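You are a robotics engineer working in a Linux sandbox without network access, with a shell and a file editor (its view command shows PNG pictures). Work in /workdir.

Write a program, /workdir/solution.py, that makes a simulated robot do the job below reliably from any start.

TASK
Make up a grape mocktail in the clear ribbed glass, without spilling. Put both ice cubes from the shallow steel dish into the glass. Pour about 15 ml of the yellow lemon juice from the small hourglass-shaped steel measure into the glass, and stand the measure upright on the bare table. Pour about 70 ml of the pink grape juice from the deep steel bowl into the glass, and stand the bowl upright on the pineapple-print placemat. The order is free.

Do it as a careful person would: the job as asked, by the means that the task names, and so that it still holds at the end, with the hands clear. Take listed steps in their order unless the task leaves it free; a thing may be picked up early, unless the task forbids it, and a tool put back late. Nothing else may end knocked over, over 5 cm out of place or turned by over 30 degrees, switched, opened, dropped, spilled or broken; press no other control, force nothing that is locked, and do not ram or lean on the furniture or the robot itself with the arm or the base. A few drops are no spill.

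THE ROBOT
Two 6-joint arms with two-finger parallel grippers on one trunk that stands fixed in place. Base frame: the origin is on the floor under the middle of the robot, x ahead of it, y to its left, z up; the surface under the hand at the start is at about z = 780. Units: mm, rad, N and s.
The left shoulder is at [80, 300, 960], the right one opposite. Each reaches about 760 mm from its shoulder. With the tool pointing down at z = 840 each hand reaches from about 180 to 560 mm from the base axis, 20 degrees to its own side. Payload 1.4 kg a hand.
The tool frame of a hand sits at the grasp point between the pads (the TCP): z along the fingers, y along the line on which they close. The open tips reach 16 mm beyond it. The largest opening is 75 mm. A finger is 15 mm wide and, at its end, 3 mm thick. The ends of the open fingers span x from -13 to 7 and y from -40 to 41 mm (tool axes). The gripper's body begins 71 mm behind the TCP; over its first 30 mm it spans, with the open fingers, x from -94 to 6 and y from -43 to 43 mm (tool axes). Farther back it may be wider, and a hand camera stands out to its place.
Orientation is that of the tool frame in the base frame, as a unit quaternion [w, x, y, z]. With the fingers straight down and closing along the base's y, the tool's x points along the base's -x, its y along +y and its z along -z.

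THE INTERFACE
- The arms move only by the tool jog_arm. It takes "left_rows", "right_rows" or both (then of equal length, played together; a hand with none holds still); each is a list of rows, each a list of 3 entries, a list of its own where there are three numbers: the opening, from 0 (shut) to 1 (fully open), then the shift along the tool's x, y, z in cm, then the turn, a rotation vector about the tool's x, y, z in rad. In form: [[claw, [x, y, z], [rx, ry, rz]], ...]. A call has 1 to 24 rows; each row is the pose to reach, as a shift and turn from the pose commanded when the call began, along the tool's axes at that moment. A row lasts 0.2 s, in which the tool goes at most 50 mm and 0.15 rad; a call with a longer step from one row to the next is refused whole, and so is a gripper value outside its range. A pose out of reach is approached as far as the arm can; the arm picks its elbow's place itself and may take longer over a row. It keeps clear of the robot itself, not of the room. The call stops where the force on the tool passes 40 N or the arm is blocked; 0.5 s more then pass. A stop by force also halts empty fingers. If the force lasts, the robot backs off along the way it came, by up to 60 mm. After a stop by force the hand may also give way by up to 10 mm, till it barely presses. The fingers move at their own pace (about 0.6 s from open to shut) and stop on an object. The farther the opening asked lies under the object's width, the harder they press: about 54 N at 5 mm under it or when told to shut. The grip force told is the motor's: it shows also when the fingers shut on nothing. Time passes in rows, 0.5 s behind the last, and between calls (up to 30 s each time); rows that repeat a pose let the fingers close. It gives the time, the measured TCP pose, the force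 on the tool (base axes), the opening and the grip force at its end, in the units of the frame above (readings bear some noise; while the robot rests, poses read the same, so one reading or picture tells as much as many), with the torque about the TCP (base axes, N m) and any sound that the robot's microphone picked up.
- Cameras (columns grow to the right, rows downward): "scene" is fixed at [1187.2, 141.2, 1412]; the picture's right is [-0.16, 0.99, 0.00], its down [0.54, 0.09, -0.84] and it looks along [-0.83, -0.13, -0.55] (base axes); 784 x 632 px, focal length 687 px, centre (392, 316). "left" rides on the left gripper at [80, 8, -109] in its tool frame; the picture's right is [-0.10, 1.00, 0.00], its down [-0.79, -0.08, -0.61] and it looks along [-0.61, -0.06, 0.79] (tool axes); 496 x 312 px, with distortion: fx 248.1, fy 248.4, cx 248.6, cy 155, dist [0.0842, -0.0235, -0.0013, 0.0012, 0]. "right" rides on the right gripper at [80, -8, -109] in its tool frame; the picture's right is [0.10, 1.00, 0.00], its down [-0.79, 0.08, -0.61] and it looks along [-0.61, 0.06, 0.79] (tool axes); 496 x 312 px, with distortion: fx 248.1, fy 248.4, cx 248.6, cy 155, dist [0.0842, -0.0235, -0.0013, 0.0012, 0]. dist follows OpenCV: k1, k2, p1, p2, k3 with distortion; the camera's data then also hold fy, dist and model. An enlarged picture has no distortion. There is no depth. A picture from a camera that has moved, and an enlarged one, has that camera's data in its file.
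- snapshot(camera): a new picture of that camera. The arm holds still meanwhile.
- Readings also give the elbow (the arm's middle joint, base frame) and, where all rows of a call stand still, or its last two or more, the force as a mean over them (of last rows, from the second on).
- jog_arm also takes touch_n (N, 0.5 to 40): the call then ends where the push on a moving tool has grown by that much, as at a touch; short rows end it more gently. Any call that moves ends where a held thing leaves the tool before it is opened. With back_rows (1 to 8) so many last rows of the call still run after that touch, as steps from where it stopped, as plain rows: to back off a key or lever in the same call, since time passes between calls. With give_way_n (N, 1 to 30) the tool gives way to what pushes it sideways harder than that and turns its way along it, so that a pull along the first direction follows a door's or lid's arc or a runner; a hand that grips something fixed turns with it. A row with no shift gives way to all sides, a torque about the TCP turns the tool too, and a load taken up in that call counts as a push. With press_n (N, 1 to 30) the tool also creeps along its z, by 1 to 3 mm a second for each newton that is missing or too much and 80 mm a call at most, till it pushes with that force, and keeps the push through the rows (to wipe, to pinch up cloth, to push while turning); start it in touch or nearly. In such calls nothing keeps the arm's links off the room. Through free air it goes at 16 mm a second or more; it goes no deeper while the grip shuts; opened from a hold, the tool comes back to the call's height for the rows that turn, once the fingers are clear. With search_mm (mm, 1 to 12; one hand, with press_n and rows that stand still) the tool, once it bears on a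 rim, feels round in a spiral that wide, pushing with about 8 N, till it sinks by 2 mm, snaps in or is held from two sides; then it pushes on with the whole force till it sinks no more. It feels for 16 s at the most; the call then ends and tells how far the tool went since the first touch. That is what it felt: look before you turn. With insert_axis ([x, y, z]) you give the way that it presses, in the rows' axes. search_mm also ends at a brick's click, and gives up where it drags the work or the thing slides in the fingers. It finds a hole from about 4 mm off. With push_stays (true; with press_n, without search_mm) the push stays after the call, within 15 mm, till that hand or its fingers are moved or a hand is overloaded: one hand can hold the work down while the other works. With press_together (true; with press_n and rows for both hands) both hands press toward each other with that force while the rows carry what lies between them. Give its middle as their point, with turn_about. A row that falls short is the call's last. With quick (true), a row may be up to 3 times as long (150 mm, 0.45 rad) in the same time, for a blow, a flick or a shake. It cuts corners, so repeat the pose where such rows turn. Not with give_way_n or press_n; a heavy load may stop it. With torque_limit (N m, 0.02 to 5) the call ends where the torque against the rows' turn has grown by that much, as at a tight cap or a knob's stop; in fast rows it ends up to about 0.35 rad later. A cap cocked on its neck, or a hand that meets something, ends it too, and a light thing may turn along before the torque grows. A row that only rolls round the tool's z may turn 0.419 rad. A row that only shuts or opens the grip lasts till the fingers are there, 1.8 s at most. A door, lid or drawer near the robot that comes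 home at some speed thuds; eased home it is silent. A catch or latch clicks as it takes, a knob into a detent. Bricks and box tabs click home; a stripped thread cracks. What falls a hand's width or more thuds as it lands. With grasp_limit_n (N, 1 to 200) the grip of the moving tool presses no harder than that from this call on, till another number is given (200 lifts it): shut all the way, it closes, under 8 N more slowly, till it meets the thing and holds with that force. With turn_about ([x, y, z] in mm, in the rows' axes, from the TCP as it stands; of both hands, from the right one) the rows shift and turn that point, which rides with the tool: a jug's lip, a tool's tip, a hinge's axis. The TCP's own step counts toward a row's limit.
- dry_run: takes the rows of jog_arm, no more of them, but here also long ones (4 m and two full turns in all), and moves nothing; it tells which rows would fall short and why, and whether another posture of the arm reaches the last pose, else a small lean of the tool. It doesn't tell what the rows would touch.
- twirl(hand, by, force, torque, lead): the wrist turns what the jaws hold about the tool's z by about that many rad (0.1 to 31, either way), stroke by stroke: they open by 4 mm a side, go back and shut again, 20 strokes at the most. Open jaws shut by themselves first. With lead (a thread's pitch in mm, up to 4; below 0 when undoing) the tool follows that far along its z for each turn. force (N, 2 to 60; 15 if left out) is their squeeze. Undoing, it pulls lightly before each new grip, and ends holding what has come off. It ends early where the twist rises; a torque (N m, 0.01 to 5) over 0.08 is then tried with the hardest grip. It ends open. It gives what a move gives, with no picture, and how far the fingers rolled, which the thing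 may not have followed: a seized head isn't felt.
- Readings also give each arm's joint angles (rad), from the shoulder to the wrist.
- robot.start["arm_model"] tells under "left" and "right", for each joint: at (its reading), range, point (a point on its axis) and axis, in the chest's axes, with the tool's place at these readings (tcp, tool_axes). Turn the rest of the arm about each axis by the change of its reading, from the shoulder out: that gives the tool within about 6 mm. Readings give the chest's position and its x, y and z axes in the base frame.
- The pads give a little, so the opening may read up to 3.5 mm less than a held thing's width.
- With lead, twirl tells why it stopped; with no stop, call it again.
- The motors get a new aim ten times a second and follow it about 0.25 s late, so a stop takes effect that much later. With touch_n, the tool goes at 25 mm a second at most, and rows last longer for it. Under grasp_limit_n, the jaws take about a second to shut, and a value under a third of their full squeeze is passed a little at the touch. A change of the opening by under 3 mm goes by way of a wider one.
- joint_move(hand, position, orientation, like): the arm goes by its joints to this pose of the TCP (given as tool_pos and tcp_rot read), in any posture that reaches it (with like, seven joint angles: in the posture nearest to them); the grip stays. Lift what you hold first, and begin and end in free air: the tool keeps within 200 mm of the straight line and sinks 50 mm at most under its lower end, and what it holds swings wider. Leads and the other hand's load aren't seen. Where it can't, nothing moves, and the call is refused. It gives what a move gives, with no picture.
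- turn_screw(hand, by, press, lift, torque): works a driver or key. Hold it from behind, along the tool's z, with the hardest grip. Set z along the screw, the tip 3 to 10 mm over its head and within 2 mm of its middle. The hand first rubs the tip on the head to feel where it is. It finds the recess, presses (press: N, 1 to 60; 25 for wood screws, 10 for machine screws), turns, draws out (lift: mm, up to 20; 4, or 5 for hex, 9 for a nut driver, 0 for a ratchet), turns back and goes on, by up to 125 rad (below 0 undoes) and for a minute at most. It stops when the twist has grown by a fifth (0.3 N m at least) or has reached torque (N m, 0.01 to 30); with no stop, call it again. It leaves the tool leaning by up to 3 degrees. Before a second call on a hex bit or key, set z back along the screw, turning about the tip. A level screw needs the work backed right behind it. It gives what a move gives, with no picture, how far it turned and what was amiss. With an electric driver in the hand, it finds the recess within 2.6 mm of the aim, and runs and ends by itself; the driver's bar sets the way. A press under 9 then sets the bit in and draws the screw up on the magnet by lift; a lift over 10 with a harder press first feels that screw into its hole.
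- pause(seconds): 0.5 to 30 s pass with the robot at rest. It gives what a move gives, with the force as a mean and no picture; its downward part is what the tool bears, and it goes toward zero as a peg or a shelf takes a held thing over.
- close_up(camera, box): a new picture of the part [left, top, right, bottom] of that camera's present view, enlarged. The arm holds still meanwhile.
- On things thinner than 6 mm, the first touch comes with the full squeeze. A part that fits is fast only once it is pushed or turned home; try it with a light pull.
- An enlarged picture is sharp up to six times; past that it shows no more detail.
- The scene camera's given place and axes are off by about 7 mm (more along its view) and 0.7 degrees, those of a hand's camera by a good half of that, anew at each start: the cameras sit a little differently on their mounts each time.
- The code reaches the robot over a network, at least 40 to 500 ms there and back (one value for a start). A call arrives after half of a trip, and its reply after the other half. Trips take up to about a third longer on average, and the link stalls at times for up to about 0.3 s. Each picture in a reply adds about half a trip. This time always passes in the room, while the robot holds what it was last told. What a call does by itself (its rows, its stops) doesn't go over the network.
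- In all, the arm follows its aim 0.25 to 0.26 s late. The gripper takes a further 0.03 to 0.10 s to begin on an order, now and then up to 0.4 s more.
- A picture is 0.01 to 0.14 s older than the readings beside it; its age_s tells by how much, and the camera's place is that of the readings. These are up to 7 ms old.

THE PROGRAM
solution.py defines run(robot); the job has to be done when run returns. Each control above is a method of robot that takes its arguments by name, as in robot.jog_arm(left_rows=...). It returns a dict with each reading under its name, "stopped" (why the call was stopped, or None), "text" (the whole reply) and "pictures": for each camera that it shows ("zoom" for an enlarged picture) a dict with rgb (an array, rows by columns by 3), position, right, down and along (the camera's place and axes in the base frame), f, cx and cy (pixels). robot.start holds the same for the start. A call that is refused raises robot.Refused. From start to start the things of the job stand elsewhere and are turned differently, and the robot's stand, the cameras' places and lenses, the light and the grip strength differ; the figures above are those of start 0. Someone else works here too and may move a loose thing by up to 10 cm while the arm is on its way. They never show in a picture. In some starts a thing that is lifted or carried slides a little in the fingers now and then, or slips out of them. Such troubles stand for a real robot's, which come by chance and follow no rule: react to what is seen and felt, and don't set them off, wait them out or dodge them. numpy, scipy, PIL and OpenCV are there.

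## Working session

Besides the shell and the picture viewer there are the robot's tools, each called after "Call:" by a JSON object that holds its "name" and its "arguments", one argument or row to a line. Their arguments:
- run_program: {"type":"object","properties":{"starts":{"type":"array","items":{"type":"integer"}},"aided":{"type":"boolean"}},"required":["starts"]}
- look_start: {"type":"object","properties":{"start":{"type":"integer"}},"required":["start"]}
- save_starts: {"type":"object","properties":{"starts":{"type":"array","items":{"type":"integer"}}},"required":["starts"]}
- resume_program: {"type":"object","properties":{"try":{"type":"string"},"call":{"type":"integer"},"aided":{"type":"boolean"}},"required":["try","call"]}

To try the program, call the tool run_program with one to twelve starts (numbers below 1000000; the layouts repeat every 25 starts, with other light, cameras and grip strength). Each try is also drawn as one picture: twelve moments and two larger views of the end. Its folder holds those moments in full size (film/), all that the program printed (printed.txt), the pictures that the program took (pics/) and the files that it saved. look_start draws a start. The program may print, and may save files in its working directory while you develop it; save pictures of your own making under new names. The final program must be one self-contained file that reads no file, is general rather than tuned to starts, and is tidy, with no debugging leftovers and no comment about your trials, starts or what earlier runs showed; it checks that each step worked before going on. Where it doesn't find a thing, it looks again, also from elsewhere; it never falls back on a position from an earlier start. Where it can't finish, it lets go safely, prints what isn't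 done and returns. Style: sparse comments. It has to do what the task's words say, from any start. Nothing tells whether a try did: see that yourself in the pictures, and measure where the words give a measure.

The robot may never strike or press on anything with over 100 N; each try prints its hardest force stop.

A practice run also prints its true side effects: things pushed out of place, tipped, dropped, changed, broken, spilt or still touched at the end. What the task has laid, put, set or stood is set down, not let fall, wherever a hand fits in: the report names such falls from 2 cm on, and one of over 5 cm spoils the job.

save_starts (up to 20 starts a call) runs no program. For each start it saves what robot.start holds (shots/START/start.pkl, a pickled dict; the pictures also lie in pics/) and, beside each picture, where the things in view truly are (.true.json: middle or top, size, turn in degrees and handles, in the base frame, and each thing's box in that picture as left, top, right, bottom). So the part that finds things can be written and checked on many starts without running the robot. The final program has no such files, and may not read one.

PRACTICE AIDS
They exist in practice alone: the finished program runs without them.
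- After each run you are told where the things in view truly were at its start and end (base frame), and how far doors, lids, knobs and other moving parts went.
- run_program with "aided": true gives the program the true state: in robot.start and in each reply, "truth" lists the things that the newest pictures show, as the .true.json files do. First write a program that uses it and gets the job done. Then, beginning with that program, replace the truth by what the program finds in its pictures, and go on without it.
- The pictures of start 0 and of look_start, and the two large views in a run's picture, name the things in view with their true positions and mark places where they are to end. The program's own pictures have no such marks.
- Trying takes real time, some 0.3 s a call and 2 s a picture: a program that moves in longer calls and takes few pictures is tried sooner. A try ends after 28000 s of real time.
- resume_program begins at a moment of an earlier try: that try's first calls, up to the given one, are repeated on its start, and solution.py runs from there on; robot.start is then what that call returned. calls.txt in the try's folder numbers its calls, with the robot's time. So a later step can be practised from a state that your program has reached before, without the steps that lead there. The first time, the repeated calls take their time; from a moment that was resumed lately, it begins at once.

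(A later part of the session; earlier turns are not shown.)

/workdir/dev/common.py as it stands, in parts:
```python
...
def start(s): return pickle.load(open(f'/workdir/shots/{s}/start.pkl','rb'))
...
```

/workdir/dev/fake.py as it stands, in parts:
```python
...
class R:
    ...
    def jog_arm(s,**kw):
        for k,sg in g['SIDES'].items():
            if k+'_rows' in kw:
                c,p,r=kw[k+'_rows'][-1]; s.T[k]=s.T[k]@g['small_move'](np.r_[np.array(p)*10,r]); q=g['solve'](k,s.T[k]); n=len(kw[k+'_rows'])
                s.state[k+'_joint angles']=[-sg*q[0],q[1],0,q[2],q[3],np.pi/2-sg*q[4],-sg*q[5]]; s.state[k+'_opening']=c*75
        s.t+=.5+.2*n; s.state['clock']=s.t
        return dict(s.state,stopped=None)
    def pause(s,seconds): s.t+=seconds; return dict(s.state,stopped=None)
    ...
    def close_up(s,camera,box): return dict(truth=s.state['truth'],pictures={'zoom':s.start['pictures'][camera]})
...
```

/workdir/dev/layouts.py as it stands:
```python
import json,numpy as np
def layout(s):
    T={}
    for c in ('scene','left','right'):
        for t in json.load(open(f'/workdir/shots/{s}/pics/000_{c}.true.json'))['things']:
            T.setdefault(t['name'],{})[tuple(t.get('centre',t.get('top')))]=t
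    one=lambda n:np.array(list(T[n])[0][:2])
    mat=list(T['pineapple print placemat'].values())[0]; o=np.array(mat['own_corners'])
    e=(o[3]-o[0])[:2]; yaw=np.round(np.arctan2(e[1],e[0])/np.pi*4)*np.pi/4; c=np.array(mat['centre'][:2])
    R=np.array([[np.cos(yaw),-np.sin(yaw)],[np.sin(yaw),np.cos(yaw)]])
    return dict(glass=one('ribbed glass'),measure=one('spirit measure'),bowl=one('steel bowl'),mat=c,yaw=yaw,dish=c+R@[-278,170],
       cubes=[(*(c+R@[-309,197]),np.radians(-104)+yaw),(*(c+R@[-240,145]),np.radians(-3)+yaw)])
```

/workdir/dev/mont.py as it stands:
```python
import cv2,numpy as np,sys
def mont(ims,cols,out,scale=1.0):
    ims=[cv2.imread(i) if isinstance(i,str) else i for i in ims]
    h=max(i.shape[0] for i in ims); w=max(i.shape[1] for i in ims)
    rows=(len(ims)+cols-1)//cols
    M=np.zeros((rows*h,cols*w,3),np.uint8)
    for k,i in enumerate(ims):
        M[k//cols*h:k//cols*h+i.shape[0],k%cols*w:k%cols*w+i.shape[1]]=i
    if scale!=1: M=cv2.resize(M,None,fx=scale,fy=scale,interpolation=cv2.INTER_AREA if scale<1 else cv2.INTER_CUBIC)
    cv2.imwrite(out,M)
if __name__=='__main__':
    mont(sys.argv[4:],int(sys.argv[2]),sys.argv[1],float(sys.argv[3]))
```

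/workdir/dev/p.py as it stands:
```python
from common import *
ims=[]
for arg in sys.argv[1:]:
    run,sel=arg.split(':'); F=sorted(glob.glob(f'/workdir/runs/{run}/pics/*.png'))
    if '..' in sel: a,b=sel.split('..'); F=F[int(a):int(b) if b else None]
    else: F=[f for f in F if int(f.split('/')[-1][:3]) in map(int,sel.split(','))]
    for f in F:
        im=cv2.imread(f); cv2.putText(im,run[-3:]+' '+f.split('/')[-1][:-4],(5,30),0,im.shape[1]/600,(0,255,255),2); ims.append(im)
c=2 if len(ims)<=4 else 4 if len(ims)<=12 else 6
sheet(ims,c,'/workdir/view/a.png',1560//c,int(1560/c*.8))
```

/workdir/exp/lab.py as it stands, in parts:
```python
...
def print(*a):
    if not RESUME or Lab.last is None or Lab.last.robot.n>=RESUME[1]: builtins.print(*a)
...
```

View /workdir/view/a.png

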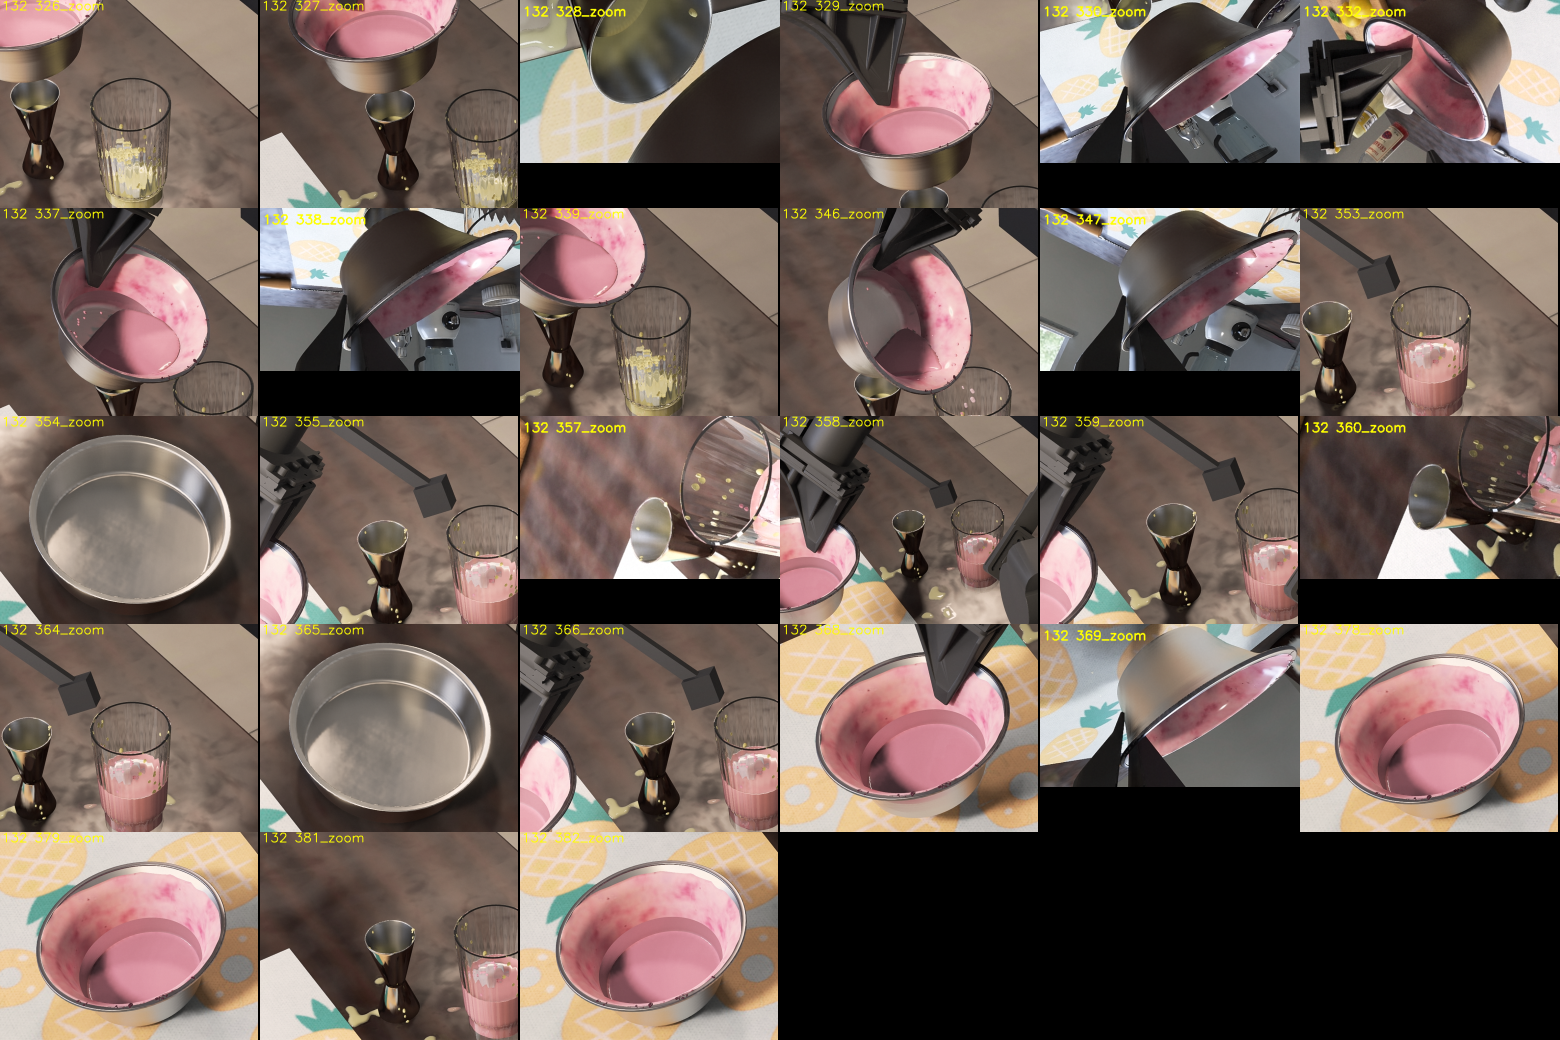

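```bash
cd /workdir; cat > solution.py <<'E'
def run(robot):
    print({k: v for k, v in robot.start.items() if 'opening' in k or k == 'clock' or 'tool_pos' in k})
    r = robot.close_up(camera='scene', box=[180, 230, 460, 456])
    for t in (robot.start.get('truth') or []) + r['truth']:
        if any(n in t['name'] for n in ('measure', 'steel bowl', 'glass')):
            print(t['name'], t['centre'], t['tilt'])
E
```

```text
(no output)
```

Call:
{"name": "resume_program", "arguments": {
  "try": "041_start132",
  "call": 298,
  "aided": true
}}

```text
start 132: the program ran to its end; ended at 446 s after 1 calls; force stops 0; side effects: juice bowl is still touched; picture: runs/042_start132/film.png
truly, at the start (base frame, mm): ice cube middle [389.0, 147.0, 792.0], turned -104.0 degrees; ribbed glass middle [409.0, -108.0, 838.0], turned -79.0 degrees; ice cube middle [458.0, 95.0, 792.0], turned -3.0 degrees; spirit measure middle [485.0, -209.0, 824.0], turned 116.0 degrees; dark wooden table top [720.0, -50.0, 780.0], turned -90.0 degrees; steel bowl middle [654.0, -70.0, 812.0], turned 156.0 degrees; pineapple print placemat middle [698.0, -50.0, 781.0], its own corners [[518.0, 210.0, 781.0], [518.0, -310.0, 781.0], [878.0, -310.0, 781.0], [878.0, 210.0, 781.0]], 100% lying open; black grape middle [560.0, 341.0, 791.0], turned 67.0 degrees; black grape middle [565.0, 314.0, 790.0], turned -174.0 degrees; black grape middle [574.0, 290.0, 791.0], turned -83.0 degrees; ice dish middle [420.0, 120.0, 798.0], turned -90.0 degrees; black grape middle [578.0, 357.0, 790.0], turned 144.0 degrees; black grape middle [606.0, 286.0, 791.0], turned 39.0 degrees; black grape middle [607.0, 319.0, 791.0], turned 119.0 degrees; black grape middle [605.0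, 345.0, 790.0], turned -19.0 degrees; grape dish middle [610.0, 325.0, 798.0], turned -90.0 degrees
truly, at the end (base frame, mm): ice cube middle [411.0, -102.0, 802.0], turned -158.0 degrees; ribbed glass middle [409.0, -108.0, 838.0], turned -79.0 degrees; ice cube middle [412.0, -117.0, 823.0], turned -165.0 degrees; spirit measure middle [455.0, -194.0, 824.0], turned 115.0 degrees; dark wooden table top [720.0, -50.0, 780.0], turned -90.0 degrees; steel bowl middle [460.0, -191.0, 900.0], turned -170.0 degrees; pineapple print placemat middle [698.0, -50.0, 781.0], its own corners [[518.0, 210.0, 781.0], [518.0, -310.0, 781.0], [878.0, -310.0, 781.0], [878.0, 210.0, 781.0]], 100% lying open; kitchen scale tare button middle [544.0, 515.0, 799.0], slid to -0.0 (shut 0.0, open 2.0); black grape middle [560.0, 341.0, 791.0], turned 67.0 degrees; sugar spoon middle [608.0, 438.0, 784.0], turned 2.0 degrees; black grape middle [578.0, 357.0, 790.0], turned 144.0 degrees; black grape middle [565.0, 314.0, 790.0], turned -174.0 degrees; black grape middle [600.0, 372.0, 790.0], turned 12.0 degrees; black grape middle [605.0, 345.0, 790.0], turned -19.0 degrees; kitchen scale middle [630.0, 570.0, 789.0], turned -90.0 degrees; lemon half middle [575.0, -595.0, 813.0], turned -90.0 degrees
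truly, parts that move: kitchen scale tare button slides from 0 (shut) to 2 (open) mm: -0 at the start, -0 to -0 on the way, -0 at the end
{'clock': 445.8, 'left_tool_pos': [332.4, 489.6, 1015.9], 'left_opening': 75.1, 'right_tool_pos': [461.3, -243.2, 905.4], 'right_opening': 5.8}
ribbed glass [409.0, -108.0, 838.0] 0
spirit measure [455.0, -194.0, 824.0] 0
steel bowl [460.0, -191.0, 900.0] 1
ribbed glass [409.0, -108.0, 838.0] 0
spirit measure [455.0, -194.0, 824.0] 0
steel bowl [460.0, -191.0, 900.0] 1
```

Call:
{"name": "resume_program", "arguments": {
  "try": "041_start132",
  "call": 178,
  "aided": true
}}

```text
start 132: the program ran to its end; ended at 279 s after 1 calls; force stops 0; side effects: jigger is still touched; picture: runs/043_start132/film.png
truly, at the start (base frame, mm): ice cube middle [389.0, 147.0, 792.0], turned -104.0 degrees; ribbed glass middle [409.0, -108.0, 838.0], turned -79.0 degrees; ice cube middle [458.0, 95.0, 792.0], turned -3.0 degrees; spirit measure middle [485.0, -209.0, 824.0], turned 116.0 degrees; dark wooden table top [720.0, -50.0, 780.0], turned -90.0 degrees; steel bowl middle [654.0, -70.0, 812.0], turned 156.0 degrees; pineapple print placemat middle [698.0, -50.0, 781.0], its own corners [[518.0, 210.0, 781.0], [518.0, -310.0, 781.0], [878.0, -310.0, 781.0], [878.0, 210.0, 781.0]], 100% lying open; black grape middle [560.0, 341.0, 791.0], turned 67.0 degrees; black grape middle [565.0, 314.0, 790.0], turned -174.0 degrees; black grape middle [574.0, 290.0, 791.0], turned -83.0 degrees; ice dish middle [420.0, 120.0, 798.0], turned -90.0 degrees; black grape middle [578.0, 357.0, 790.0], turned 144.0 degrees; black grape middle [606.0, 286.0, 791.0], turned 39.0 degrees; black grape middle [607.0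, 319.0, 791.0], turned 119.0 degrees; black grape middle [605.0, 345.0, 790.0], turned -19.0 degrees; grape dish middle [610.0, 325.0, 798.0], turned -90.0 degrees
truly, at the end (base frame, mm): ice cube middle [411.0, -102.0, 802.0], turned -158.0 degrees; ribbed glass middle [409.0, -108.0, 838.0], turned -79.0 degrees; ice cube middle [412.0, -117.0, 823.0], turned -165.0 degrees; spirit measure middle [485.0, -208.0, 825.0], turned 110.0 degrees; dark wooden table top [720.0, -50.0, 780.0], turned -90.0 degrees; steel bowl middle [654.0, -70.0, 812.0], turned 156.0 degrees; pineapple print placemat middle [698.0, -50.0, 781.0], its own corners [[518.0, 210.0, 781.0], [518.0, -310.0, 781.0], [878.0, -310.0, 781.0], [878.0, 210.0, 781.0]], 100% lying open; kitchen scale tare button middle [544.0, 515.0, 799.0], slid to -0.0 (shut 0.0, open 2.0); ice dish middle [420.0, 120.0, 798.0], turned -90.0 degrees; black grape middle [560.0, 341.0, 791.0], turned 67.0 degrees; sugar spoon middle [608.0, 438.0, 784.0], turned 2.0 degrees; black grape middle [578.0, 357.0, 790.0], turned 144.0 degrees; black grape middle [565.0, 314.0, 790.0], turned -174.0 degrees; black grape middle [605.0, 345.0, 790.0], turned -19.0 degrees; kitchen scale middle [630.0, 570.0, 789.0], turned -90.0 degrees; black grape middle [574.0, 290.0, 791.0], turned -83.0 degrees
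truly, parts that move: kitchen scale tare button slides from 0 (shut) to 2 (open) mm: -0 at the start, -0 to -0 on the way, -0 at the end
{'clock': 278.4, 'left_tool_pos': [335.4, 488.6, 1012.2], 'left_opening': 75.1, 'right_tool_pos': [487.1, -206.2, 819.4], 'right_opening': 22.4}
ribbed glass [409.0, -108.0, 838.0] 0
spirit measure [485.0, -208.0, 825.0] 1
steel bowl [654.0, -70.0, 812.0] 0
ribbed glass [409.0, -108.0, 838.0] 0
spirit measure [485.0, -208.0, 825.0] 1
steel bowl [654.0, -70.0, 812.0] 0
```

```bash
cd /workdir; cp solution.py exp/peek.py; cp dev/solution_040.py solution.py; ls -t runs | head -3
```

```text
043_start132
042_start132
041_start132
```

```bash
cd /workdir; ls runs/042_start132/pics runs/043_start132/pics; cd dev; python p.py 042_start132:-1.. 043_start132:-1.. 041_start132:204,211
```

```text
runs/042_start132/pics:
339_zoom.json
339_zoom.png

runs/043_start132/pics:
211_zoom.json
211_zoom.png
```

View /workdir/view/a.png

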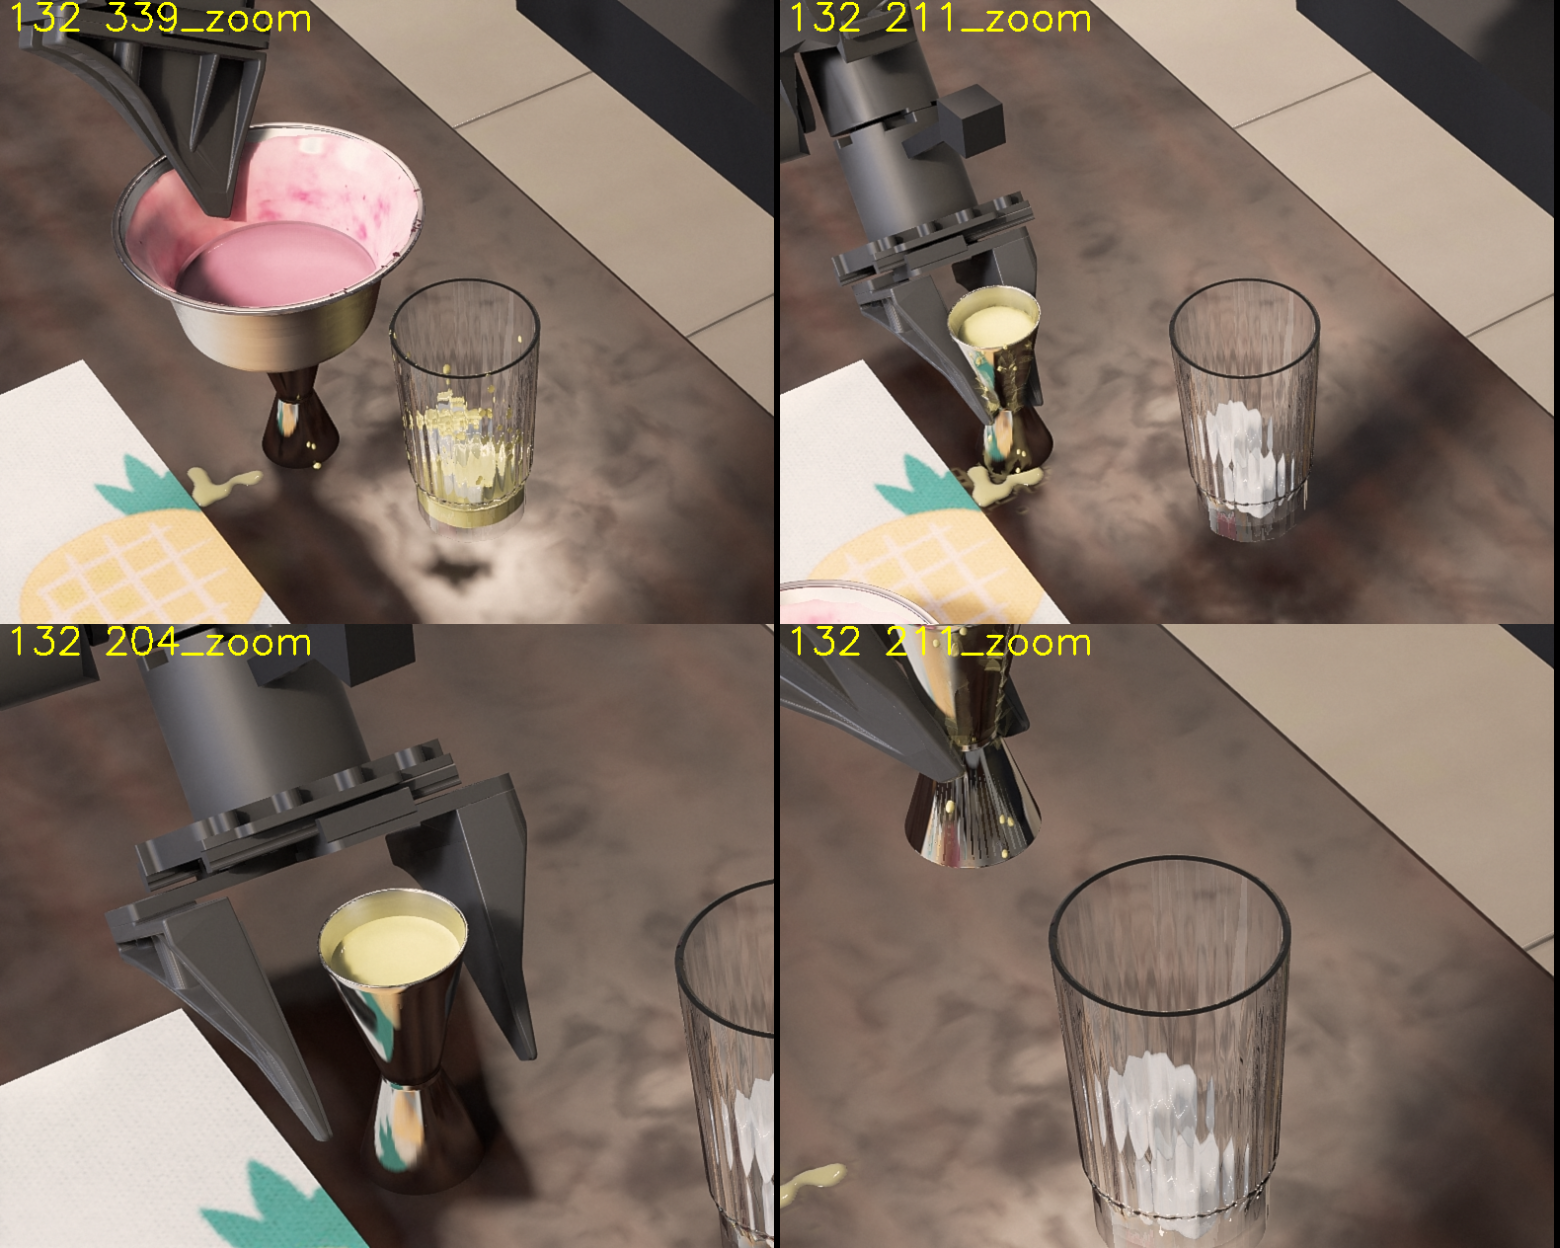

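```bash
cd /workdir; grep -rn "grasp_limit" src_0*/ exp/*.py | cut -c1-170; cat exp/tape.py; cat exp/lab.py; cat exp/auto.py; cat dev/sum.py; cat dev/lg.sh
```

```text
src_017/80_job.py:97:            arm.grip(0, grasp_limit_n=20)
src_017/80_job.py:189:            arm.grip(0, grasp_limit_n=200)
src_019/80_job.py:103:            arm.grip(0, grasp_limit_n=20)
src_019/80_job.py:198:            arm.grip(0, grasp_limit_n=200)
src_024/80_job.py:103:            arm.grip(0, grasp_limit_n=20)
src_024/80_job.py:203:            arm.grip(0, grasp_limit_n=200)
src_028/80_job.py:116:            arm.grip(0, grasp_limit_n=20)
src_028/80_job.py:216:            arm.grip(0, grasp_limit_n=200)
src_029/80_job.py:116:            arm.grip(0, grasp_limit_n=20)
src_029/80_job.py:216:            arm.grip(0, grasp_limit_n=200)
src_031/80_job.py:116:            arm.grip(0, grasp_limit_n=20)
src_031/80_job.py:220:            arm.grip(0, grasp_limit_n=200)
src_036/80_job.py:119:            arm.grip(0, grasp_limit_n=20)
src_036/80_job.py:223:            arm.grip(0, grasp_limit_n=200)
exp/e4.py:8:        a.line(P[j,0]); a.settle(); s.snap(side,'at'); a.grip(0,grasp_limit_n=20); print('opening',a.opening)
exp/e5.py:8:        a.line(P[j,0]); a.settle(); s.snap(side,'at'); a.grip(0,grasp_limit_n=20); print('opening',a.opening)
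exp/e6.py:8:        a.line(P[j,0]); a.settle(); s.snap(side,'at'); a.grip(0,grasp_limit_n=20); print('opening',a.opening)
exp/faults3.py:11:    if _S['on'] and k.get('grasp_limit_n')==200 and arm.claw==30:
exp/lab.py:60:        a.line(V0@G); a.settle(); a.grip(0,grasp_limit_n=200); print('opening',a.opening)


# ---- development only: record and replay ----
import pickle as _pk, os as _os
def _pack(r):
    r=dict(r); r['pictures']={k:dict(p,rgb=cv2.imencode('.png',np.asarray(p['rgb'],np.uint8))[1]) for k,p in (r.get('pictures') or {}).items()}; return r
def _unpack(r):
    r=dict(r); r['pictures']={k:dict(p,rgb=cv2.imdecode(p['rgb'],1)) for k,p in r['pictures'].items()}; return r
def read_tape(path):
    out=[]
    with open(path,'rb') as f:
        while True:
            try: out.append(_pk.load(f))
            except EOFError: return out
class Tape:
    def __init__(s,robot,replay=None,upto=0,record=True):
        s._r=robot; s.Refused=robot.Refused; s._old=read_tape(f'/workdir/runs/{replay}/tape.pkl')[:upto+1] if replay else []
        s._f=open('tape.pkl','wb') if record else None; s.n=0
        s.start=_unpack(s._old[0][2]) if replay else robot.start; s._put('start',{},s.start); s.truth=s.start.get('truth'); s.clock=0
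    def _put(s,name,kw,r):
        if s._f: _pk.dump((name,kw,_pack(r) if isinstance(r,dict) else r),s._f); s._f.flush()
    def __getattr__(s,name):
        def call(**kw):
            s.n+=1
            if s.n<len(s._old):
                n0,k0,r=s._old[s.n]
                flat=lambda k:np.array([x for key in sorted(k) if key.endswith('_rows') for row in k[key] for x in (row[0],*row[1],*row[2])])
                if n0!=name or flat(k0).shape!=flat(kw).shape or not np.allclose(flat(k0),flat(kw),atol=2e-3): raise RuntimeError(f'replay differs at call {s.n}: {n0} vs {name}')
                r=_unpack(r) if isinstance(r,dict) else r
            else:
                try: r=getattr(s._r,name)(**kw)
                except s._r.Refused as e: r=str(e)
            s._put(name,kw,r)
            if isinstance(r,str): raise s.Refused(r)
            s.truth=r.get('truth') or s.truth; s.clock=r.get('clock',s.clock)
            return r
        return call
_run=run
def run(robot):
    _run(Tape(robot,*RESUME))
import pickle,builtins
def print(*a):
    if not RESUME or Lab.last is None or Lab.last.robot.n>=RESUME[1]: builtins.print(*a)
np.set_printoptions(precision=3,suppress=True,linewidth=200)
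class Lab:
    last=None
    def __init__(s,robot):
        Lab.last=s
        s.robot=robot; s.rig=rig0(); s.arms={k:Arm(robot,s.rig,k) for k in SIDES}
        s.V=s.glass,s.dish,s.measure,s.bowl=make_vessels()
        for v,p in zip(s.V,((426,-60),(370,170),(368,-212),(728,-50))): v.at=np.r_[p,v.top]
        s.measure.insets=(np.radians([0,18,40]),[-6,19,36]); s.bowl.insets=(np.radians([0,30]),[8,25])
        s.scene=View(robot.snapshot(camera='scene')['pictures']['scene'],s.rig,'scene'); s.log=[]
    def zoom(s,p,r,tag=None):
        u=s.scene.project(p); h=max(r*s.scene.focal[0]/norm(p-origin(s.scene.pose())),53); w=h*784/632
        rep=s.robot.close_up(camera='scene',box=[int(max(u[0]-w,0)),int(max(u[1]-h,0)),int(min(u[0]+w,784)),int(min(u[1]+h,632))])
        s.keep(rep,'zoom','scene',tag); return View(rep['pictures']['zoom'],s.rig,'scene')
    def snap(s,side,tag=None):
        rep=s.robot.snapshot(camera=side); s.keep(rep,side,side,tag); a=s.arms[side]; return View(rep['pictures'][side],s.rig,side,a.q,a.play)
    def keep(s,rep,key,cam,tag):
        s.log.append(dict(tag=tag,cam=cam,pic=rep['pictures'][key],q={k:(a.q,a.play) for k,a in s.arms.items()},truth=rep.get('truth')))
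        print('  ',s.robot.n,tag,[(t['name'],t['centre'],t['yaw'],t['tilt'],t['foot_top_z'])+tuple((k,t[k]) for k in t if k not in('name','centre','yaw','tilt','foot_top_z','size')) for t in rep['truth'] if t['name'] in s.watch])
    def choose(s,side,v,G,way,op,shut,spins,top):
        others=[o for o in s.V if o is not v]
        A=around(72); P=shift(v.at)@turn(UP,A[:,None])@shift(np.array([0*way,45*way,90*way]))@G
        m=merit(Room(s.rig,side,others,None,op),s.rig.joints(side,P)); k=m.argmax(); q0=s.rig.joints(side,P[k,0])
        g,d=combinations(around(24),spins)
        Q=s.rig.joints(side,pour_poses(v,s.glass,g[:,None],d[:,None],np.radians([0,14,35,60,top])[None])@G)
        m2=merit(Room(s.rig,side,others,None,shut,place(inverse(G),v.skin())),Q,7)-.15*np.nan_to_num(abs(Q[:,0]-q0).max(1))
        j=m2.argmax(); print('plan',m[k],m2[j],A[k]/DEG,g[j]/DEG,d[j]/DEG,q0,Q[j,0],Q[j,-1])
        return A[k],g[j],d[j]
    def pour(s,side,v,G,way,op,shut,spins,tilts,mass,lift=90,rate=.07):
        a=s.arms[side]; rig=s.rig; others=[o for o in s.V if o is not v]
        A,g,d=s.choose(side,v,G,way,op,shut,spins,max(tilts))
        V0=shift(v.at)@turn(UP,A); a.claw=op
        a.follow(route(Room(rig,side,s.V),a.goal,rig.joints(side,V0@shift(lift*way)@G))); a.settle()
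        a.line(V0@G); a.settle(); print('miss',origin(a.tool())-origin(V0@G))
        s.zoom(v.at-30*UP,v.radius+50,'pre'); a.grip(0); print('opening',a.opening); s.zoom(v.at-30*UP,v.radius+50,'shut')
        a.load=(mass,place(inverse(G),[0,0,-40]))
        a.line(shift(60*UP)@V0@G); print('lift err',a.q-a.goal,'droop',a.droop(a.goal),a.opening); s.zoom(v.at+30*UP,v.radius+50,'lifted'); s.snap(side,'lifted')
        room=Room(rig,side,others,None,shut,place(inverse(G),v.skin()))
        way_in=upright_route(room,G,shift(60*UP)@V0,pour_poses(v,s.glass,g,d,np.array(0.)))
        a.follow(way_in,CARRY); t0=0
        for i,t in enumerate(tilts):
            a.follow(rig.joints(side,pour_poses(v,s.glass,g,d,np.linspace(t0,t,20)*DEG)@G),(60,.2 if i==0 else rate)); t0=t
            if i==0: a.settle()
            a.send([a.aim]*5)
            Vn=a.tool()@inverse(G); print('tilt',t,round(lean(Vn)/DEG,1),origin(Vn)-origin(pour_poses(v,s.glass,g,d,np.array(t*DEG))),a.opening)
            s.zoom(s.glass.at-(30 if v is s.measure else 0)*UP,85 if v is s.measure else 125,(v.name,t))
            if i%3==0: s.snap(side,(v.name,t))
        a.follow(rig.joints(side,pour_poses(v,s.glass,g,d,np.linspace(t0,0,20)*DEG)@G),CARRY)
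        a.follow(way_in[::-1],CARRY); a.line(V0@G); a.settle(); a.load=(0,np.zeros(3)); a.grip(op); a.line(V0@shift(lift*way)@G)
        s.zoom(s.glass.at-60*UP,60,'after')

    def pick(s,side,v,G,way,op,shut,spins,top,mass,lift=90):
        a=s.arms[side]; rig=s.rig; others=[o for o in s.V if o is not v]
        A,g,d=s.choose(side,v,G,way,op,shut,spins,top)
        V0=shift(v.at)@turn(UP,A); a.claw=op
        a.follow(route(Room(rig,side,s.V),a.goal,rig.joints(side,V0@shift(lift*way)@G)))
        a.line(V0@G); a.settle(); a.grip(0,grasp_limit_n=200); print('opening',a.opening)
        a.load=(mass,place(inverse(G),[0,0,-40]))
        a.line(shift(60*UP)@V0@G); print('lift err',a.q-a.goal,'droop',a.droop(a.goal),a.opening)
        s.room=Room(rig,side,others,None,shut,place(inverse(G),v.skin()))
        s.V0,s.g,s.d=V0,g,d
        return a
    def held(s,side,v,G,tag):
        a=s.arms[side]; V=a.tool()@inverse(G); views=[s.zoom(origin(V),v.radius+50,tag),s.snap(side,tag)]
        F=fit_held(views,v,a.tool(),G,np.array([4,2,4,.1,.1,.1])); V=a.tool()@inverse(F); N=turn(UP,-bearing(-F[:3,1]))@F
        F=turn(UP,-turn_of(F@inverse(G))[2])@F
        print('HELD centre',place(V,[0,0,-v.height/2]),'tilt',round(lean(V)/DEG,1),'| tcp',origin(N),'wall',round(np.arcsin(N[2,1])/DEG,1),'slant',round(np.arcsin(abs(N[1,2]))/DEG,1),'change',origin(inverse(G)@F),turn_of(inverse(G)@F)/DEG,a.opening)
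        return F
    def true(s,name):
        return [t for t in s.robot.truth if t['name']==name][0]
def variant():
    import os
    for i in range(99):
        try: os.mkdir(f'/workdir/exp/lock/{i}'); print('variant',i); return i
        except FileExistsError: pass
_run1=run
def run(robot):
    global RESUME
    RESUME=next((t,n) for t,n in _CFG['cases'] if abs(read_tape(f'/workdir/runs/{t}/tape.pkl')[n][2]['clock']-robot.start['clock'])<.3)
    _run1(robot)
import re,sys
for run in sys.argv[1:]:
    L=open(f'/workdir/runs/{run}/log.txt').read().splitlines(); o=run+' '
    for l in L:
        m=re.search(r"HELD.*tilt ([\d.]+) true (.*) change.*opening ([\d.]+)",l)
        if m and float(m[1])>42:
            t=re.search(r"\], (\d+)\)",m[2]); o+=f" {m[1]}/{t[1] if t else '?'}({m[3]})"
        if '== pour' in l: o+=' |'+l.split()[-1][0]
        if 'shore' in l: o+=' s'+l.split()[-1]
        if '!!' in l: o+=' !!'+l.split()[0]
        if ' search ' in l and int(l.split()[0])>62 and '!!' not in l: o+=' S'+l.split()[0]+l.split()[-1][0]
    print(o)
#!/bin/bash
# lg.sh run from to
awk -v a=$2 -v b=$3 '$1>=a && $1<=b' /workdir/runs/$1/log.txt | grep -v "  fit [gimb]" | grep -v " locate " | sed 's/\.0\([],]\)/\1/g; s/  */ /g' | cut -c1-${4:-190}
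```

```bash
cd /workdir; grep -h "grip 0 ->" runs/039_*/log.txt runs/038_*/log.txt | awk '{print $6}' | sort -n | tr '\n' ' '; echo; cat dev/common.py; cat dev/feas.py; cat dev/lint.py; cat dev/pours.py
```

```text
5.3 5.6 5.6 5.8 5.8 5.9 5.9 5.9 5.9 5.9 5.9 5.9 5.9 5.9 5.9 6.1 6.2 6.2 6.2 6.5 6.6 22.3 22.4 22.4 22.6 22.7 22.8 22.9 22.9 22.9 22.9 23.0 23.4 23.4 23.4 23.4 23.4 23.5 23.5 23.5 23.5 23.5 23.5 23.5 23.5 23.5 23.5 23.5 23.5 23.5 23.5 23.5 23.5 23.5 23.5 23.5 23.5 23.5 23.6 23.6 23.6 23.6 23.6 23.6 23.6 23.6 23.7 23.7 23.7 23.7 23.7 23.7 23.7 23.8 23.8 23.8 23.8 23.8 23.8 23.8 23.8 
import sys,glob,pickle,json,time
sys.path.insert(0,'/workdir/dev')
for _f in sorted(glob.glob('/workdir/src/*.py')): exec(compile(open(_f).read(),_f,'exec'))
from layouts import layout
def make_vessels(): return Glass(),Dish(),Measure(),Bowl()
from mont import mont
np.set_printoptions(precision=2,suppress=True,linewidth=200)
def start(s): return pickle.load(open(f'/workdir/shots/{s}/start.pkl','rb'))
def scene_rig(d):
    rig=Rig(); v=View(d['pictures']['scene'],rig,'scene'); rig.mat_guess=find_mat([v])
    for reach in (20,8,5):
        e=sight_mat_edges(v,reach); rig.adjust([e])
    return rig,v,e
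def true_to_est(rig,L): return rig.mat()@inverse(shift([*L['mat'],MAT_TOP])@turn(UP,L['yaw']))
def bgr(a): return np.ascontiguousarray(np.uint8(np.clip(a,0,255))[...,::-1])
exec(open('/workdir/exp/rig0.py').read())
def loadpic(p):
    c=json.load(open(p+'.json')); c['rgb']=cv2.imread(p+'.png')[:,:,::-1].copy(); return c
def side_view(v,c,half,S,z0,z1):
    """picture resampled on the vertical plane through c that faces the camera"""
    d=unit((origin(v.pose())-c)*[1,1,0]); u=np.cross(UP,d)
    a,z=np.meshgrid(np.arange(-half,half,1/S),np.arange(z1,z0,-1/S))
    return v.flatten(c*[1,1,0]+a[...,None]*u+z[...,None]*UP)[0]
def draw(im,v,P,col=(0,0,255),S=1,o=(0,0)):
    for u in (v.project(P)+.5-o)*S-.5: cv2.circle(im,tuple(np.int32(np.round(u*16))),10,col,-1,cv2.LINE_AA,4)
def tape(run):
    out=[]
    with open(f'/workdir/runs/{run}/tape.pkl','rb') as f:
        while True:
            try: out.append(pickle.load(f))
            except EOFError: return out
def pic_of(entry):
    p=list(entry[2]['pictures'].values())[0]; return dict(p,rgb=cv2.imdecode(p['rgb'],1))
def q_of(T,n,side):
    while side+'_joint angles' not in T[n][2]: n-=1
    j,s=T[n][2][side+'_joint angles'],SIDES[side]; return np.array([-s*j[0],j[1],j[3],j[4],-s*(j[5]-np.pi/2),-s*j[6]])
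def view_of(T,n,rig):
    cam=T[n][1]['camera']; return View(pic_of(T[n]),rig,cam,*([] if cam=='scene' else [q_of(T,n,cam),actual_of(T,n,cam)]))
def survey(run):
    T=tape(run); x,mg,log=pickle.load(open(f'/workdir/runs/{run}/rig.pkl','rb')); rig=Rig(); rig.mat_guess=mg; out={}
    if glob.glob(f'/workdir/runs/{run}/x.pkl'): rig.x=pickle.load(open(f'/workdir/runs/{run}/x.pkl','rb'))
    for name,ns,qs,hs in log:
        out[name]=[]
        for n,q,h in zip(ns,qs,hs):
            v=view_of(T,n,rig); fake_body(T,n,rig).masked(v,False); out[name].append(v)
    return rig,out,T
def shown(v,W=392):
    im=bgr(v.rgb); c,_=cv2.findContours(np.uint8(v.free<FAR),cv2.RETR_LIST,cv2.CHAIN_APPROX_SIMPLE); cv2.drawContours(im,c,-1,(0,255,0),2); return im
def sheet(ims,cols,path,W=392,H=316):
    rows=(len(ims)+cols-1)//cols; o=np.zeros((rows*H,cols*W,3),np.uint8)
    for i,im in enumerate(ims):
        k=min(W/im.shape[1],H/im.shape[0]); m=cv2.resize(im,(int(im.shape[1]*k),int(im.shape[0]*k)),interpolation=cv2.INTER_AREA); o[i//cols*H:i//cols*H+m.shape[0],i%cols*W:i%cols*W+m.shape[1]]=m
    cv2.imwrite(path,o)
class Replay:
    """feeds a tape's replies whatever is asked"""
    class Refused(Exception): pass
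    def __init__(s,run):
        s.T=tape(run); s.n=0; s.start=s.un(s.T[0][2]); s.truth=s.start.get('truth'); s.clock=0
    def un(s,r): return dict(r,pictures={k:dict(p,rgb=cv2.imdecode(p['rgb'],1)) for k,p in r['pictures'].items()})
    def __getattr__(s,name):
        def call(**kw):
            s.n+=1
            if s.n>=len(s.T): raise EOFError
            assert s.T[s.n][0]==name,(s.n,s.T[s.n][0],name)
            if isinstance(s.T[s.n][2],str): raise s.Refused(s.T[s.n][2])
            r=s.un(s.T[s.n][2]); s.truth=r.get('truth') or s.truth; s.clock=r.get('clock',s.clock); return r
        return call
def aims_of(T):
    P={s:chain(s,q_of(T,0,s))[0] for s in SIDES}; out=[]
    for name,kw,r in T:
        for s in SIDES:
            if s+'_rows' in kw: c,p,w=kw[s+'_rows'][-1]; P[s]=P[s]@small_move(np.r_[np.array(p)*10,w])
        out.append({s:solve(s,P[s]) for s in SIDES})
    return out
_A={}
def actual_of(T,n,s):
    if id(T) not in _A: _A[id(T)]=aims_of(T),T
    q=q_of(T,n,s); own=own_torque(s,q); return q+flex(own,STIFFNESS*(q-_A[id(T)][0][n][s]))-flex(own)
def sub(path,a,b):
    s=open(path).read(); assert s.count(a)==1,(path,a,s.count(a)); open(path,'w').write(s.replace(a,b))
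class _A0: pass
def fake_body(T,n,rig):
    b=Body.__new__(Body); b.rig=rig; b.arms={}
    m=n
    while 'left_opening' not in T[m][2]: m-=1
    for s in SIDES:
        a=_A0(); a.side=s; a.q=q_of(T,n,s); a.opening=T[m][2][s+'_opening']; a.cargo=np.zeros((0,3)); a.tool=(lambda P:lambda:P)(rig.tool(s,a.q)); b.arms[s]=a
    return b
def shots(run):
    T=tape(run); x,mg,S=pickle.load(open(f'/workdir/runs/{run}/shots.pkl','rb')); rig=Rig(); rig.x=x; rig.mat_guess=mg; info={s[1]:s for s in S if s[0]=='view'}
    def view(n):
        cam=T[n][1]['camera']; v=View(pic_of(T[n]),rig,cam,*([] if cam=='scene' else [q_of(T,n,cam),info[n][2]]))
        fake_body(T,n,rig).masked(v,False); v.n=n; return v
    return rig,T,view,[s[1:] for s in S if s[0]=='held']
def true_of(T,ns,name):
    return next((t for n in ns for t in T[n][2].get('truth') or [] if name in t['name']),None)
def crop(im,u,size=300,grow=.7):
    c=(u.min(0)+u.max(0))/2; h=np.ptp(u,axis=0).max()*grow; return cv2.resize(cv2.getRectSubPix(im,(int(2*h),)*2,tuple(c)),(size,size),interpolation=cv2.INTER_CUBIC)
def side_of(T,ns,rig,tool): return min(SIDES,key=lambda s:norm(origin(rig.tool(s,q_of(T,ns[0],s))-tool)))
def stands(run): return [s[1:] for s in pickle.load(open(f'/workdir/runs/{run}/shots.pkl','rb'))[2] if s[0]=='stands']
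import sys; sys.path.insert(0,'dev')
exec(open('src/00_base.py').read()+open('src/10_kin.py').read())
from layouts import layout
np.set_printoptions(precision=2,suppress=True,linewidth=200)
DOWN=turn(Y,np.pi)
cam=np.array([[85,0,-128],[-94,30,-58],[-94,-30,-58],[8,30,-60],[8,-30,-60],[-44,0,-166]]);rad=np.array([18,0,0,0,0,35])
def pour(side,G,r,glass,tilts,deltas):
    g,d=combinations(around(36),deltas)
    V=shift([*glass,920])@turn(UP,g[:,None])@shift([-12,0,0])@turn(Y,tilts[None])@shift([-r,0,0])@turn(UP,d[:,None])
    T=V@G; q=solve(side,T); low=(place(T,cam)[...,2]-rad).min((-1,-2))
    m=np.where(low>830,leeway(q).min(1),-9); return m.max()
for s in range(25):
    L=layout(s); out=f'{s:2d} bowl '
    for side in SIDES:
        out+=side[0]+':'
        for b in (-10,22,40,55,70):
            G=shift([63,0,-14])@turn(Y,26*DEG)@turn(UP,np.pi/2)@DOWN
            best=-9
            for flip in (0,np.pi):
                G2=G@turn(UP,flip)@turn(Y,b*DEG*-1)
                T=shift([*L['bowl'],843])@turn(UP,around(72))@G2
                m=leeway(solve(side,T)).max()
                if m>0: m=min(m,pour(side,G2,70,L['glass'],np.radians([15,35,55,75]),np.radians(np.arange(75,286,15))))
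                best=max(best,m)
            out+=f'{best:5.2f}' if best>0 else '    -'
        out+='  '
    out+=' jig '
    for side in SIDES:
        out+=side[0]+':'
        for b,z in ((-40,-52),(0,-10),(30,-10)):
            G=shift([0,0,z])@DOWN@turn(Y,-b*DEG)
            T=shift([*L['measure'],868])@turn(UP,around(72))@G
            m=leeway(solve(side,T)).max()
            if m>0: m=min(m,pour(side,G,21,L['glass'],np.radians([0,30,55,80]),np.radians(np.arange(0,360,15)) if z<-20 else np.array([0,np.pi])))
            out+=f'{m:5.2f}' if m>0 else '    -'
        out+='  '
    print(out)
print(place(DOWN@turn(Y,-22*DEG),[[0,0,1],[-94,0,-58],[8,0,-60]]))
import ast,builtins,glob,re
src=''.join(open(f).read() for f in sorted(glob.glob('/workdir/src/*.py'))); t=ast.parse(src)
defs=set(dir(builtins)); loads=set(); attrs=set(); adefs=set()
for n in ast.walk(t):
    if isinstance(n,(ast.FunctionDef,ast.ClassDef)): defs.add(n.name); adefs.add(n.name)
    if isinstance(n,ast.arg): defs.add(n.arg)
    if isinstance(n,ast.alias): defs.add(n.asname or n.name); adefs.add(n.asname or n.name)
    if isinstance(n,ast.ExceptHandler): defs.add(n.name)
    if isinstance(n,ast.Name): (loads if isinstance(n.ctx,ast.Load) else defs).add(n.id); isinstance(n.ctx,ast.Store) and adefs.add(n.id)
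    if isinstance(n,ast.Attribute): (attrs if isinstance(n.ctx,ast.Load) else adefs).add(n.attr)
print('undefined',loads-defs); print('unused',adefs-loads-attrs-{'run','_','__init__','__getitem__'})
print('unknown attrs',{n.attr for n in ast.walk(t) if isinstance(n,ast.Attribute) and n.attr not in adefs and ast.unparse(n.value).split('.')[-1] in('self','body','scout','arm','rig','view','vessel','lens','room','trace','job','glass','held')})
print('long',[(i+1,len(l)) for i,l in enumerate(src.split('\n')) if len(l)>120], len(src.split('\n')))
from common import *
ims=[]
for run in sys.argv[2:]:
    rig,T,view,H=shots(run)
    for ns,name,tool,grip in H:
        if name==sys.argv[1] and lean(tool@inverse(grip))>.75:
            for n in ns:
                w=view(n); im=bgr(w.rgb); cv2.putText(im,f'{run} {n} {w.camera}',(5,25),0,.8,(0,255,255),2); ims.append(im)
sheet(ims,4,'/workdir/view/a.png',392,316)grep: runs/038_*/log.txt: No such file or directory
```

```bash
cd /workdir; cat > solution.py <<'E'
def run(robot):
    def row(c, y=0): return [c, [0, y / 10, 0], [0, 0, 0]]
    def look(tag):
        r = robot.close_up(camera='scene', box=[200, 310, 360, 439])
        print(tag, [(t['centre'], t['tilt']) for t in r['truth'] if 'measure' in t['name']])
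    for y, limits in ((0, (4, 200)), (5, (4, 200)), (-7, (4, 200)), (7, (2, 200)), (-7, (2, 200)), (7, (7, 200)), (-7, (7, 200)), (7, (200,))):
        if y:
            robot.jog_arm(right_rows=[row(64 / 75)] * 3 + [row(64 / 75, y)] * 3)
        for n in limits:
            t = robot.pause(seconds=.5)['clock']
            r = robot.jog_arm(right_rows=[row(0)] * 2, grasp_limit_n=n)
            print('  ', n, round(r['clock'] - t, 1), r['right_opening'], r['right_grasp_force'], r['right_tool_pos'], r['stopped'], end='')
        look((y, limits))
E
cp solution.py exp/close1.py
```

```text
(no output)
```

Call:
{"name": "resume_program", "arguments": {
  "try": "041_start132",
  "call": 177,
  "aided": true
}}

```text
start 132: the program ran to its end; ended at 354 s after 45 calls; force stops 0; side effects: none; picture: runs/044_start132/film.png
truly, at the start (base frame, mm): ice cube middle [389.0, 147.0, 792.0], turned -104.0 degrees; ribbed glass middle [409.0, -108.0, 838.0], turned -79.0 degrees; ice cube middle [458.0, 95.0, 792.0], turned -3.0 degrees; spirit measure middle [485.0, -209.0, 824.0], turned 116.0 degrees; dark wooden table top [720.0, -50.0, 780.0], turned -90.0 degrees; steel bowl middle [654.0, -70.0, 812.0], turned 156.0 degrees; pineapple print placemat middle [698.0, -50.0, 781.0], its own corners [[518.0, 210.0, 781.0], [518.0, -310.0, 781.0], [878.0, -310.0, 781.0], [878.0, 210.0, 781.0]], 100% lying open; black grape middle [560.0, 341.0, 791.0], turned 67.0 degrees; black grape middle [565.0, 314.0, 790.0], turned -174.0 degrees; black grape middle [574.0, 290.0, 791.0], turned -83.0 degrees; ice dish middle [420.0, 120.0, 798.0], turned -90.0 degrees; black grape middle [578.0, 357.0, 790.0], turned 144.0 degrees; black grape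 middle [606.0, 286.0, 791.0], turned 39.0 degrees; black grape middle [607.0, 319.0, 791.0], turned 119.0 degrees; black grape middle [605.0, 345.0, 790.0], turned -19.0 degrees; grape dish middle [610.0, 325.0, 798.0], turned -90.0 degrees
truly, at the end (base frame, mm): ice cube middle [411.0, -102.0, 802.0], turned -158.0 degrees; ribbed glass middle [409.0, -108.0, 838.0], turned -79.0 degrees; ice cube middle [412.0, -117.0, 823.0], turned -165.0 degrees; spirit measure middle [489.0, -180.0, 824.0], turned 114.0 degrees; dark wooden table top [720.0, -50.0, 780.0], turned -90.0 degrees; steel bowl middle [654.0, -70.0, 812.0], turned 156.0 degrees; pineapple print placemat middle [698.0, -50.0, 781.0], its own corners [[518.0, 210.0, 781.0], [518.0, -310.0, 781.0], [878.0, -310.0, 781.0], [878.0, 210.0, 781.0]], 100% lying open; kitchen scale tare button middle [544.0, 515.0, 799.0], slid to -0.0 (shut 0.0, open 2.0); ice dish middle [420.0, 120.0, 798.0], turned -90.0 degrees; black grape middle [560.0, 341.0, 791.0], turned 67.0 degrees; sugar spoon middle [608.0, 438.0, 784.0], turned 2.0 degrees; black grape middle [578.0, 357.0, 790.0], turned 144.0 degrees; black grape middle [565.0, 314.0, 790.0], turned -174.0 degrees; black grape middle [605.0, 345.0, 790.0], turned -19.0 degrees; kitchen scale middle [630.0, 570.0, 789.0], turned -90.0 degrees; black grape middle [574.0, 290.0, 791.0], turned -83.0 degrees
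truly, parts that move: kitchen scale tare button slides from 0 (shut) to 2 (open) mm: -0 at the start, -0 to -0 on the way, -0 at the end
   4 3.6 24.5 4.4 [487.8, -206.2, 820.0] None   200 1.6 22.4 51.4 [487.8, -206.1, 820.1] None(0, (4, 200)) [([486.0, -207.0, 825.0], 2)]
   4 4.2 25.2 6.3 [494.6, -206.1, 825.5] None   200 1.1 23.5 50.6 [494.7, -206.0, 825.4] None(5, (4, 200)) [([492.0, -206.0, 827.0], 4)]
   4 4.4 23.5 5.9 [487.6, -204.3, 820.1] None   200 1.1 22.4 47.0 [487.5, -204.0, 819.9] None(-7, (4, 200)) [([485.0, -205.0, 824.0], 0)]
   2 4.2 20.4 2.7 [496.0, -205.7, 826.5] None   200 1.0 18.4 49.7 [496.0, -205.6, 825.7] None(7, (2, 200)) [([495.0, -196.0, 827.0], 2)]
   2 5.1 0.0 26.0 [488.6, -204.6, 820.0] None   200 1.0 0.0 26.5 [488.6, -204.5, 820.0] None(-7, (2, 200)) [([489.0, -180.0, 824.0], 0)]
   7 4.9 1.0 0.0 [496.0, -205.2, 825.9] None   200 1.0 1.0 0.1 [496.0, -205.2, 825.9] None(7, (7, 200)) [([489.0, -180.0, 824.0], 0)]
   7 4.9 0.0 18.2 [486.6, -204.4, 819.0] None   200 1.2 0.0 18.5 [486.7, -204.4, 819.1] None(-7, (7, 200)) [([489.0, -180.0, 824.0], 0)]
   200 1.6 0.0 39.2 [495.5, -205.2, 826.5] None(7, (200,)) [([489.0, -180.0, 824.0], 0)]
```

```bash
cd /workdir; cp dev/solution_040.py solution.py; cd dev; python p.py 044_start132:0..
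```

```text
(no output)
```

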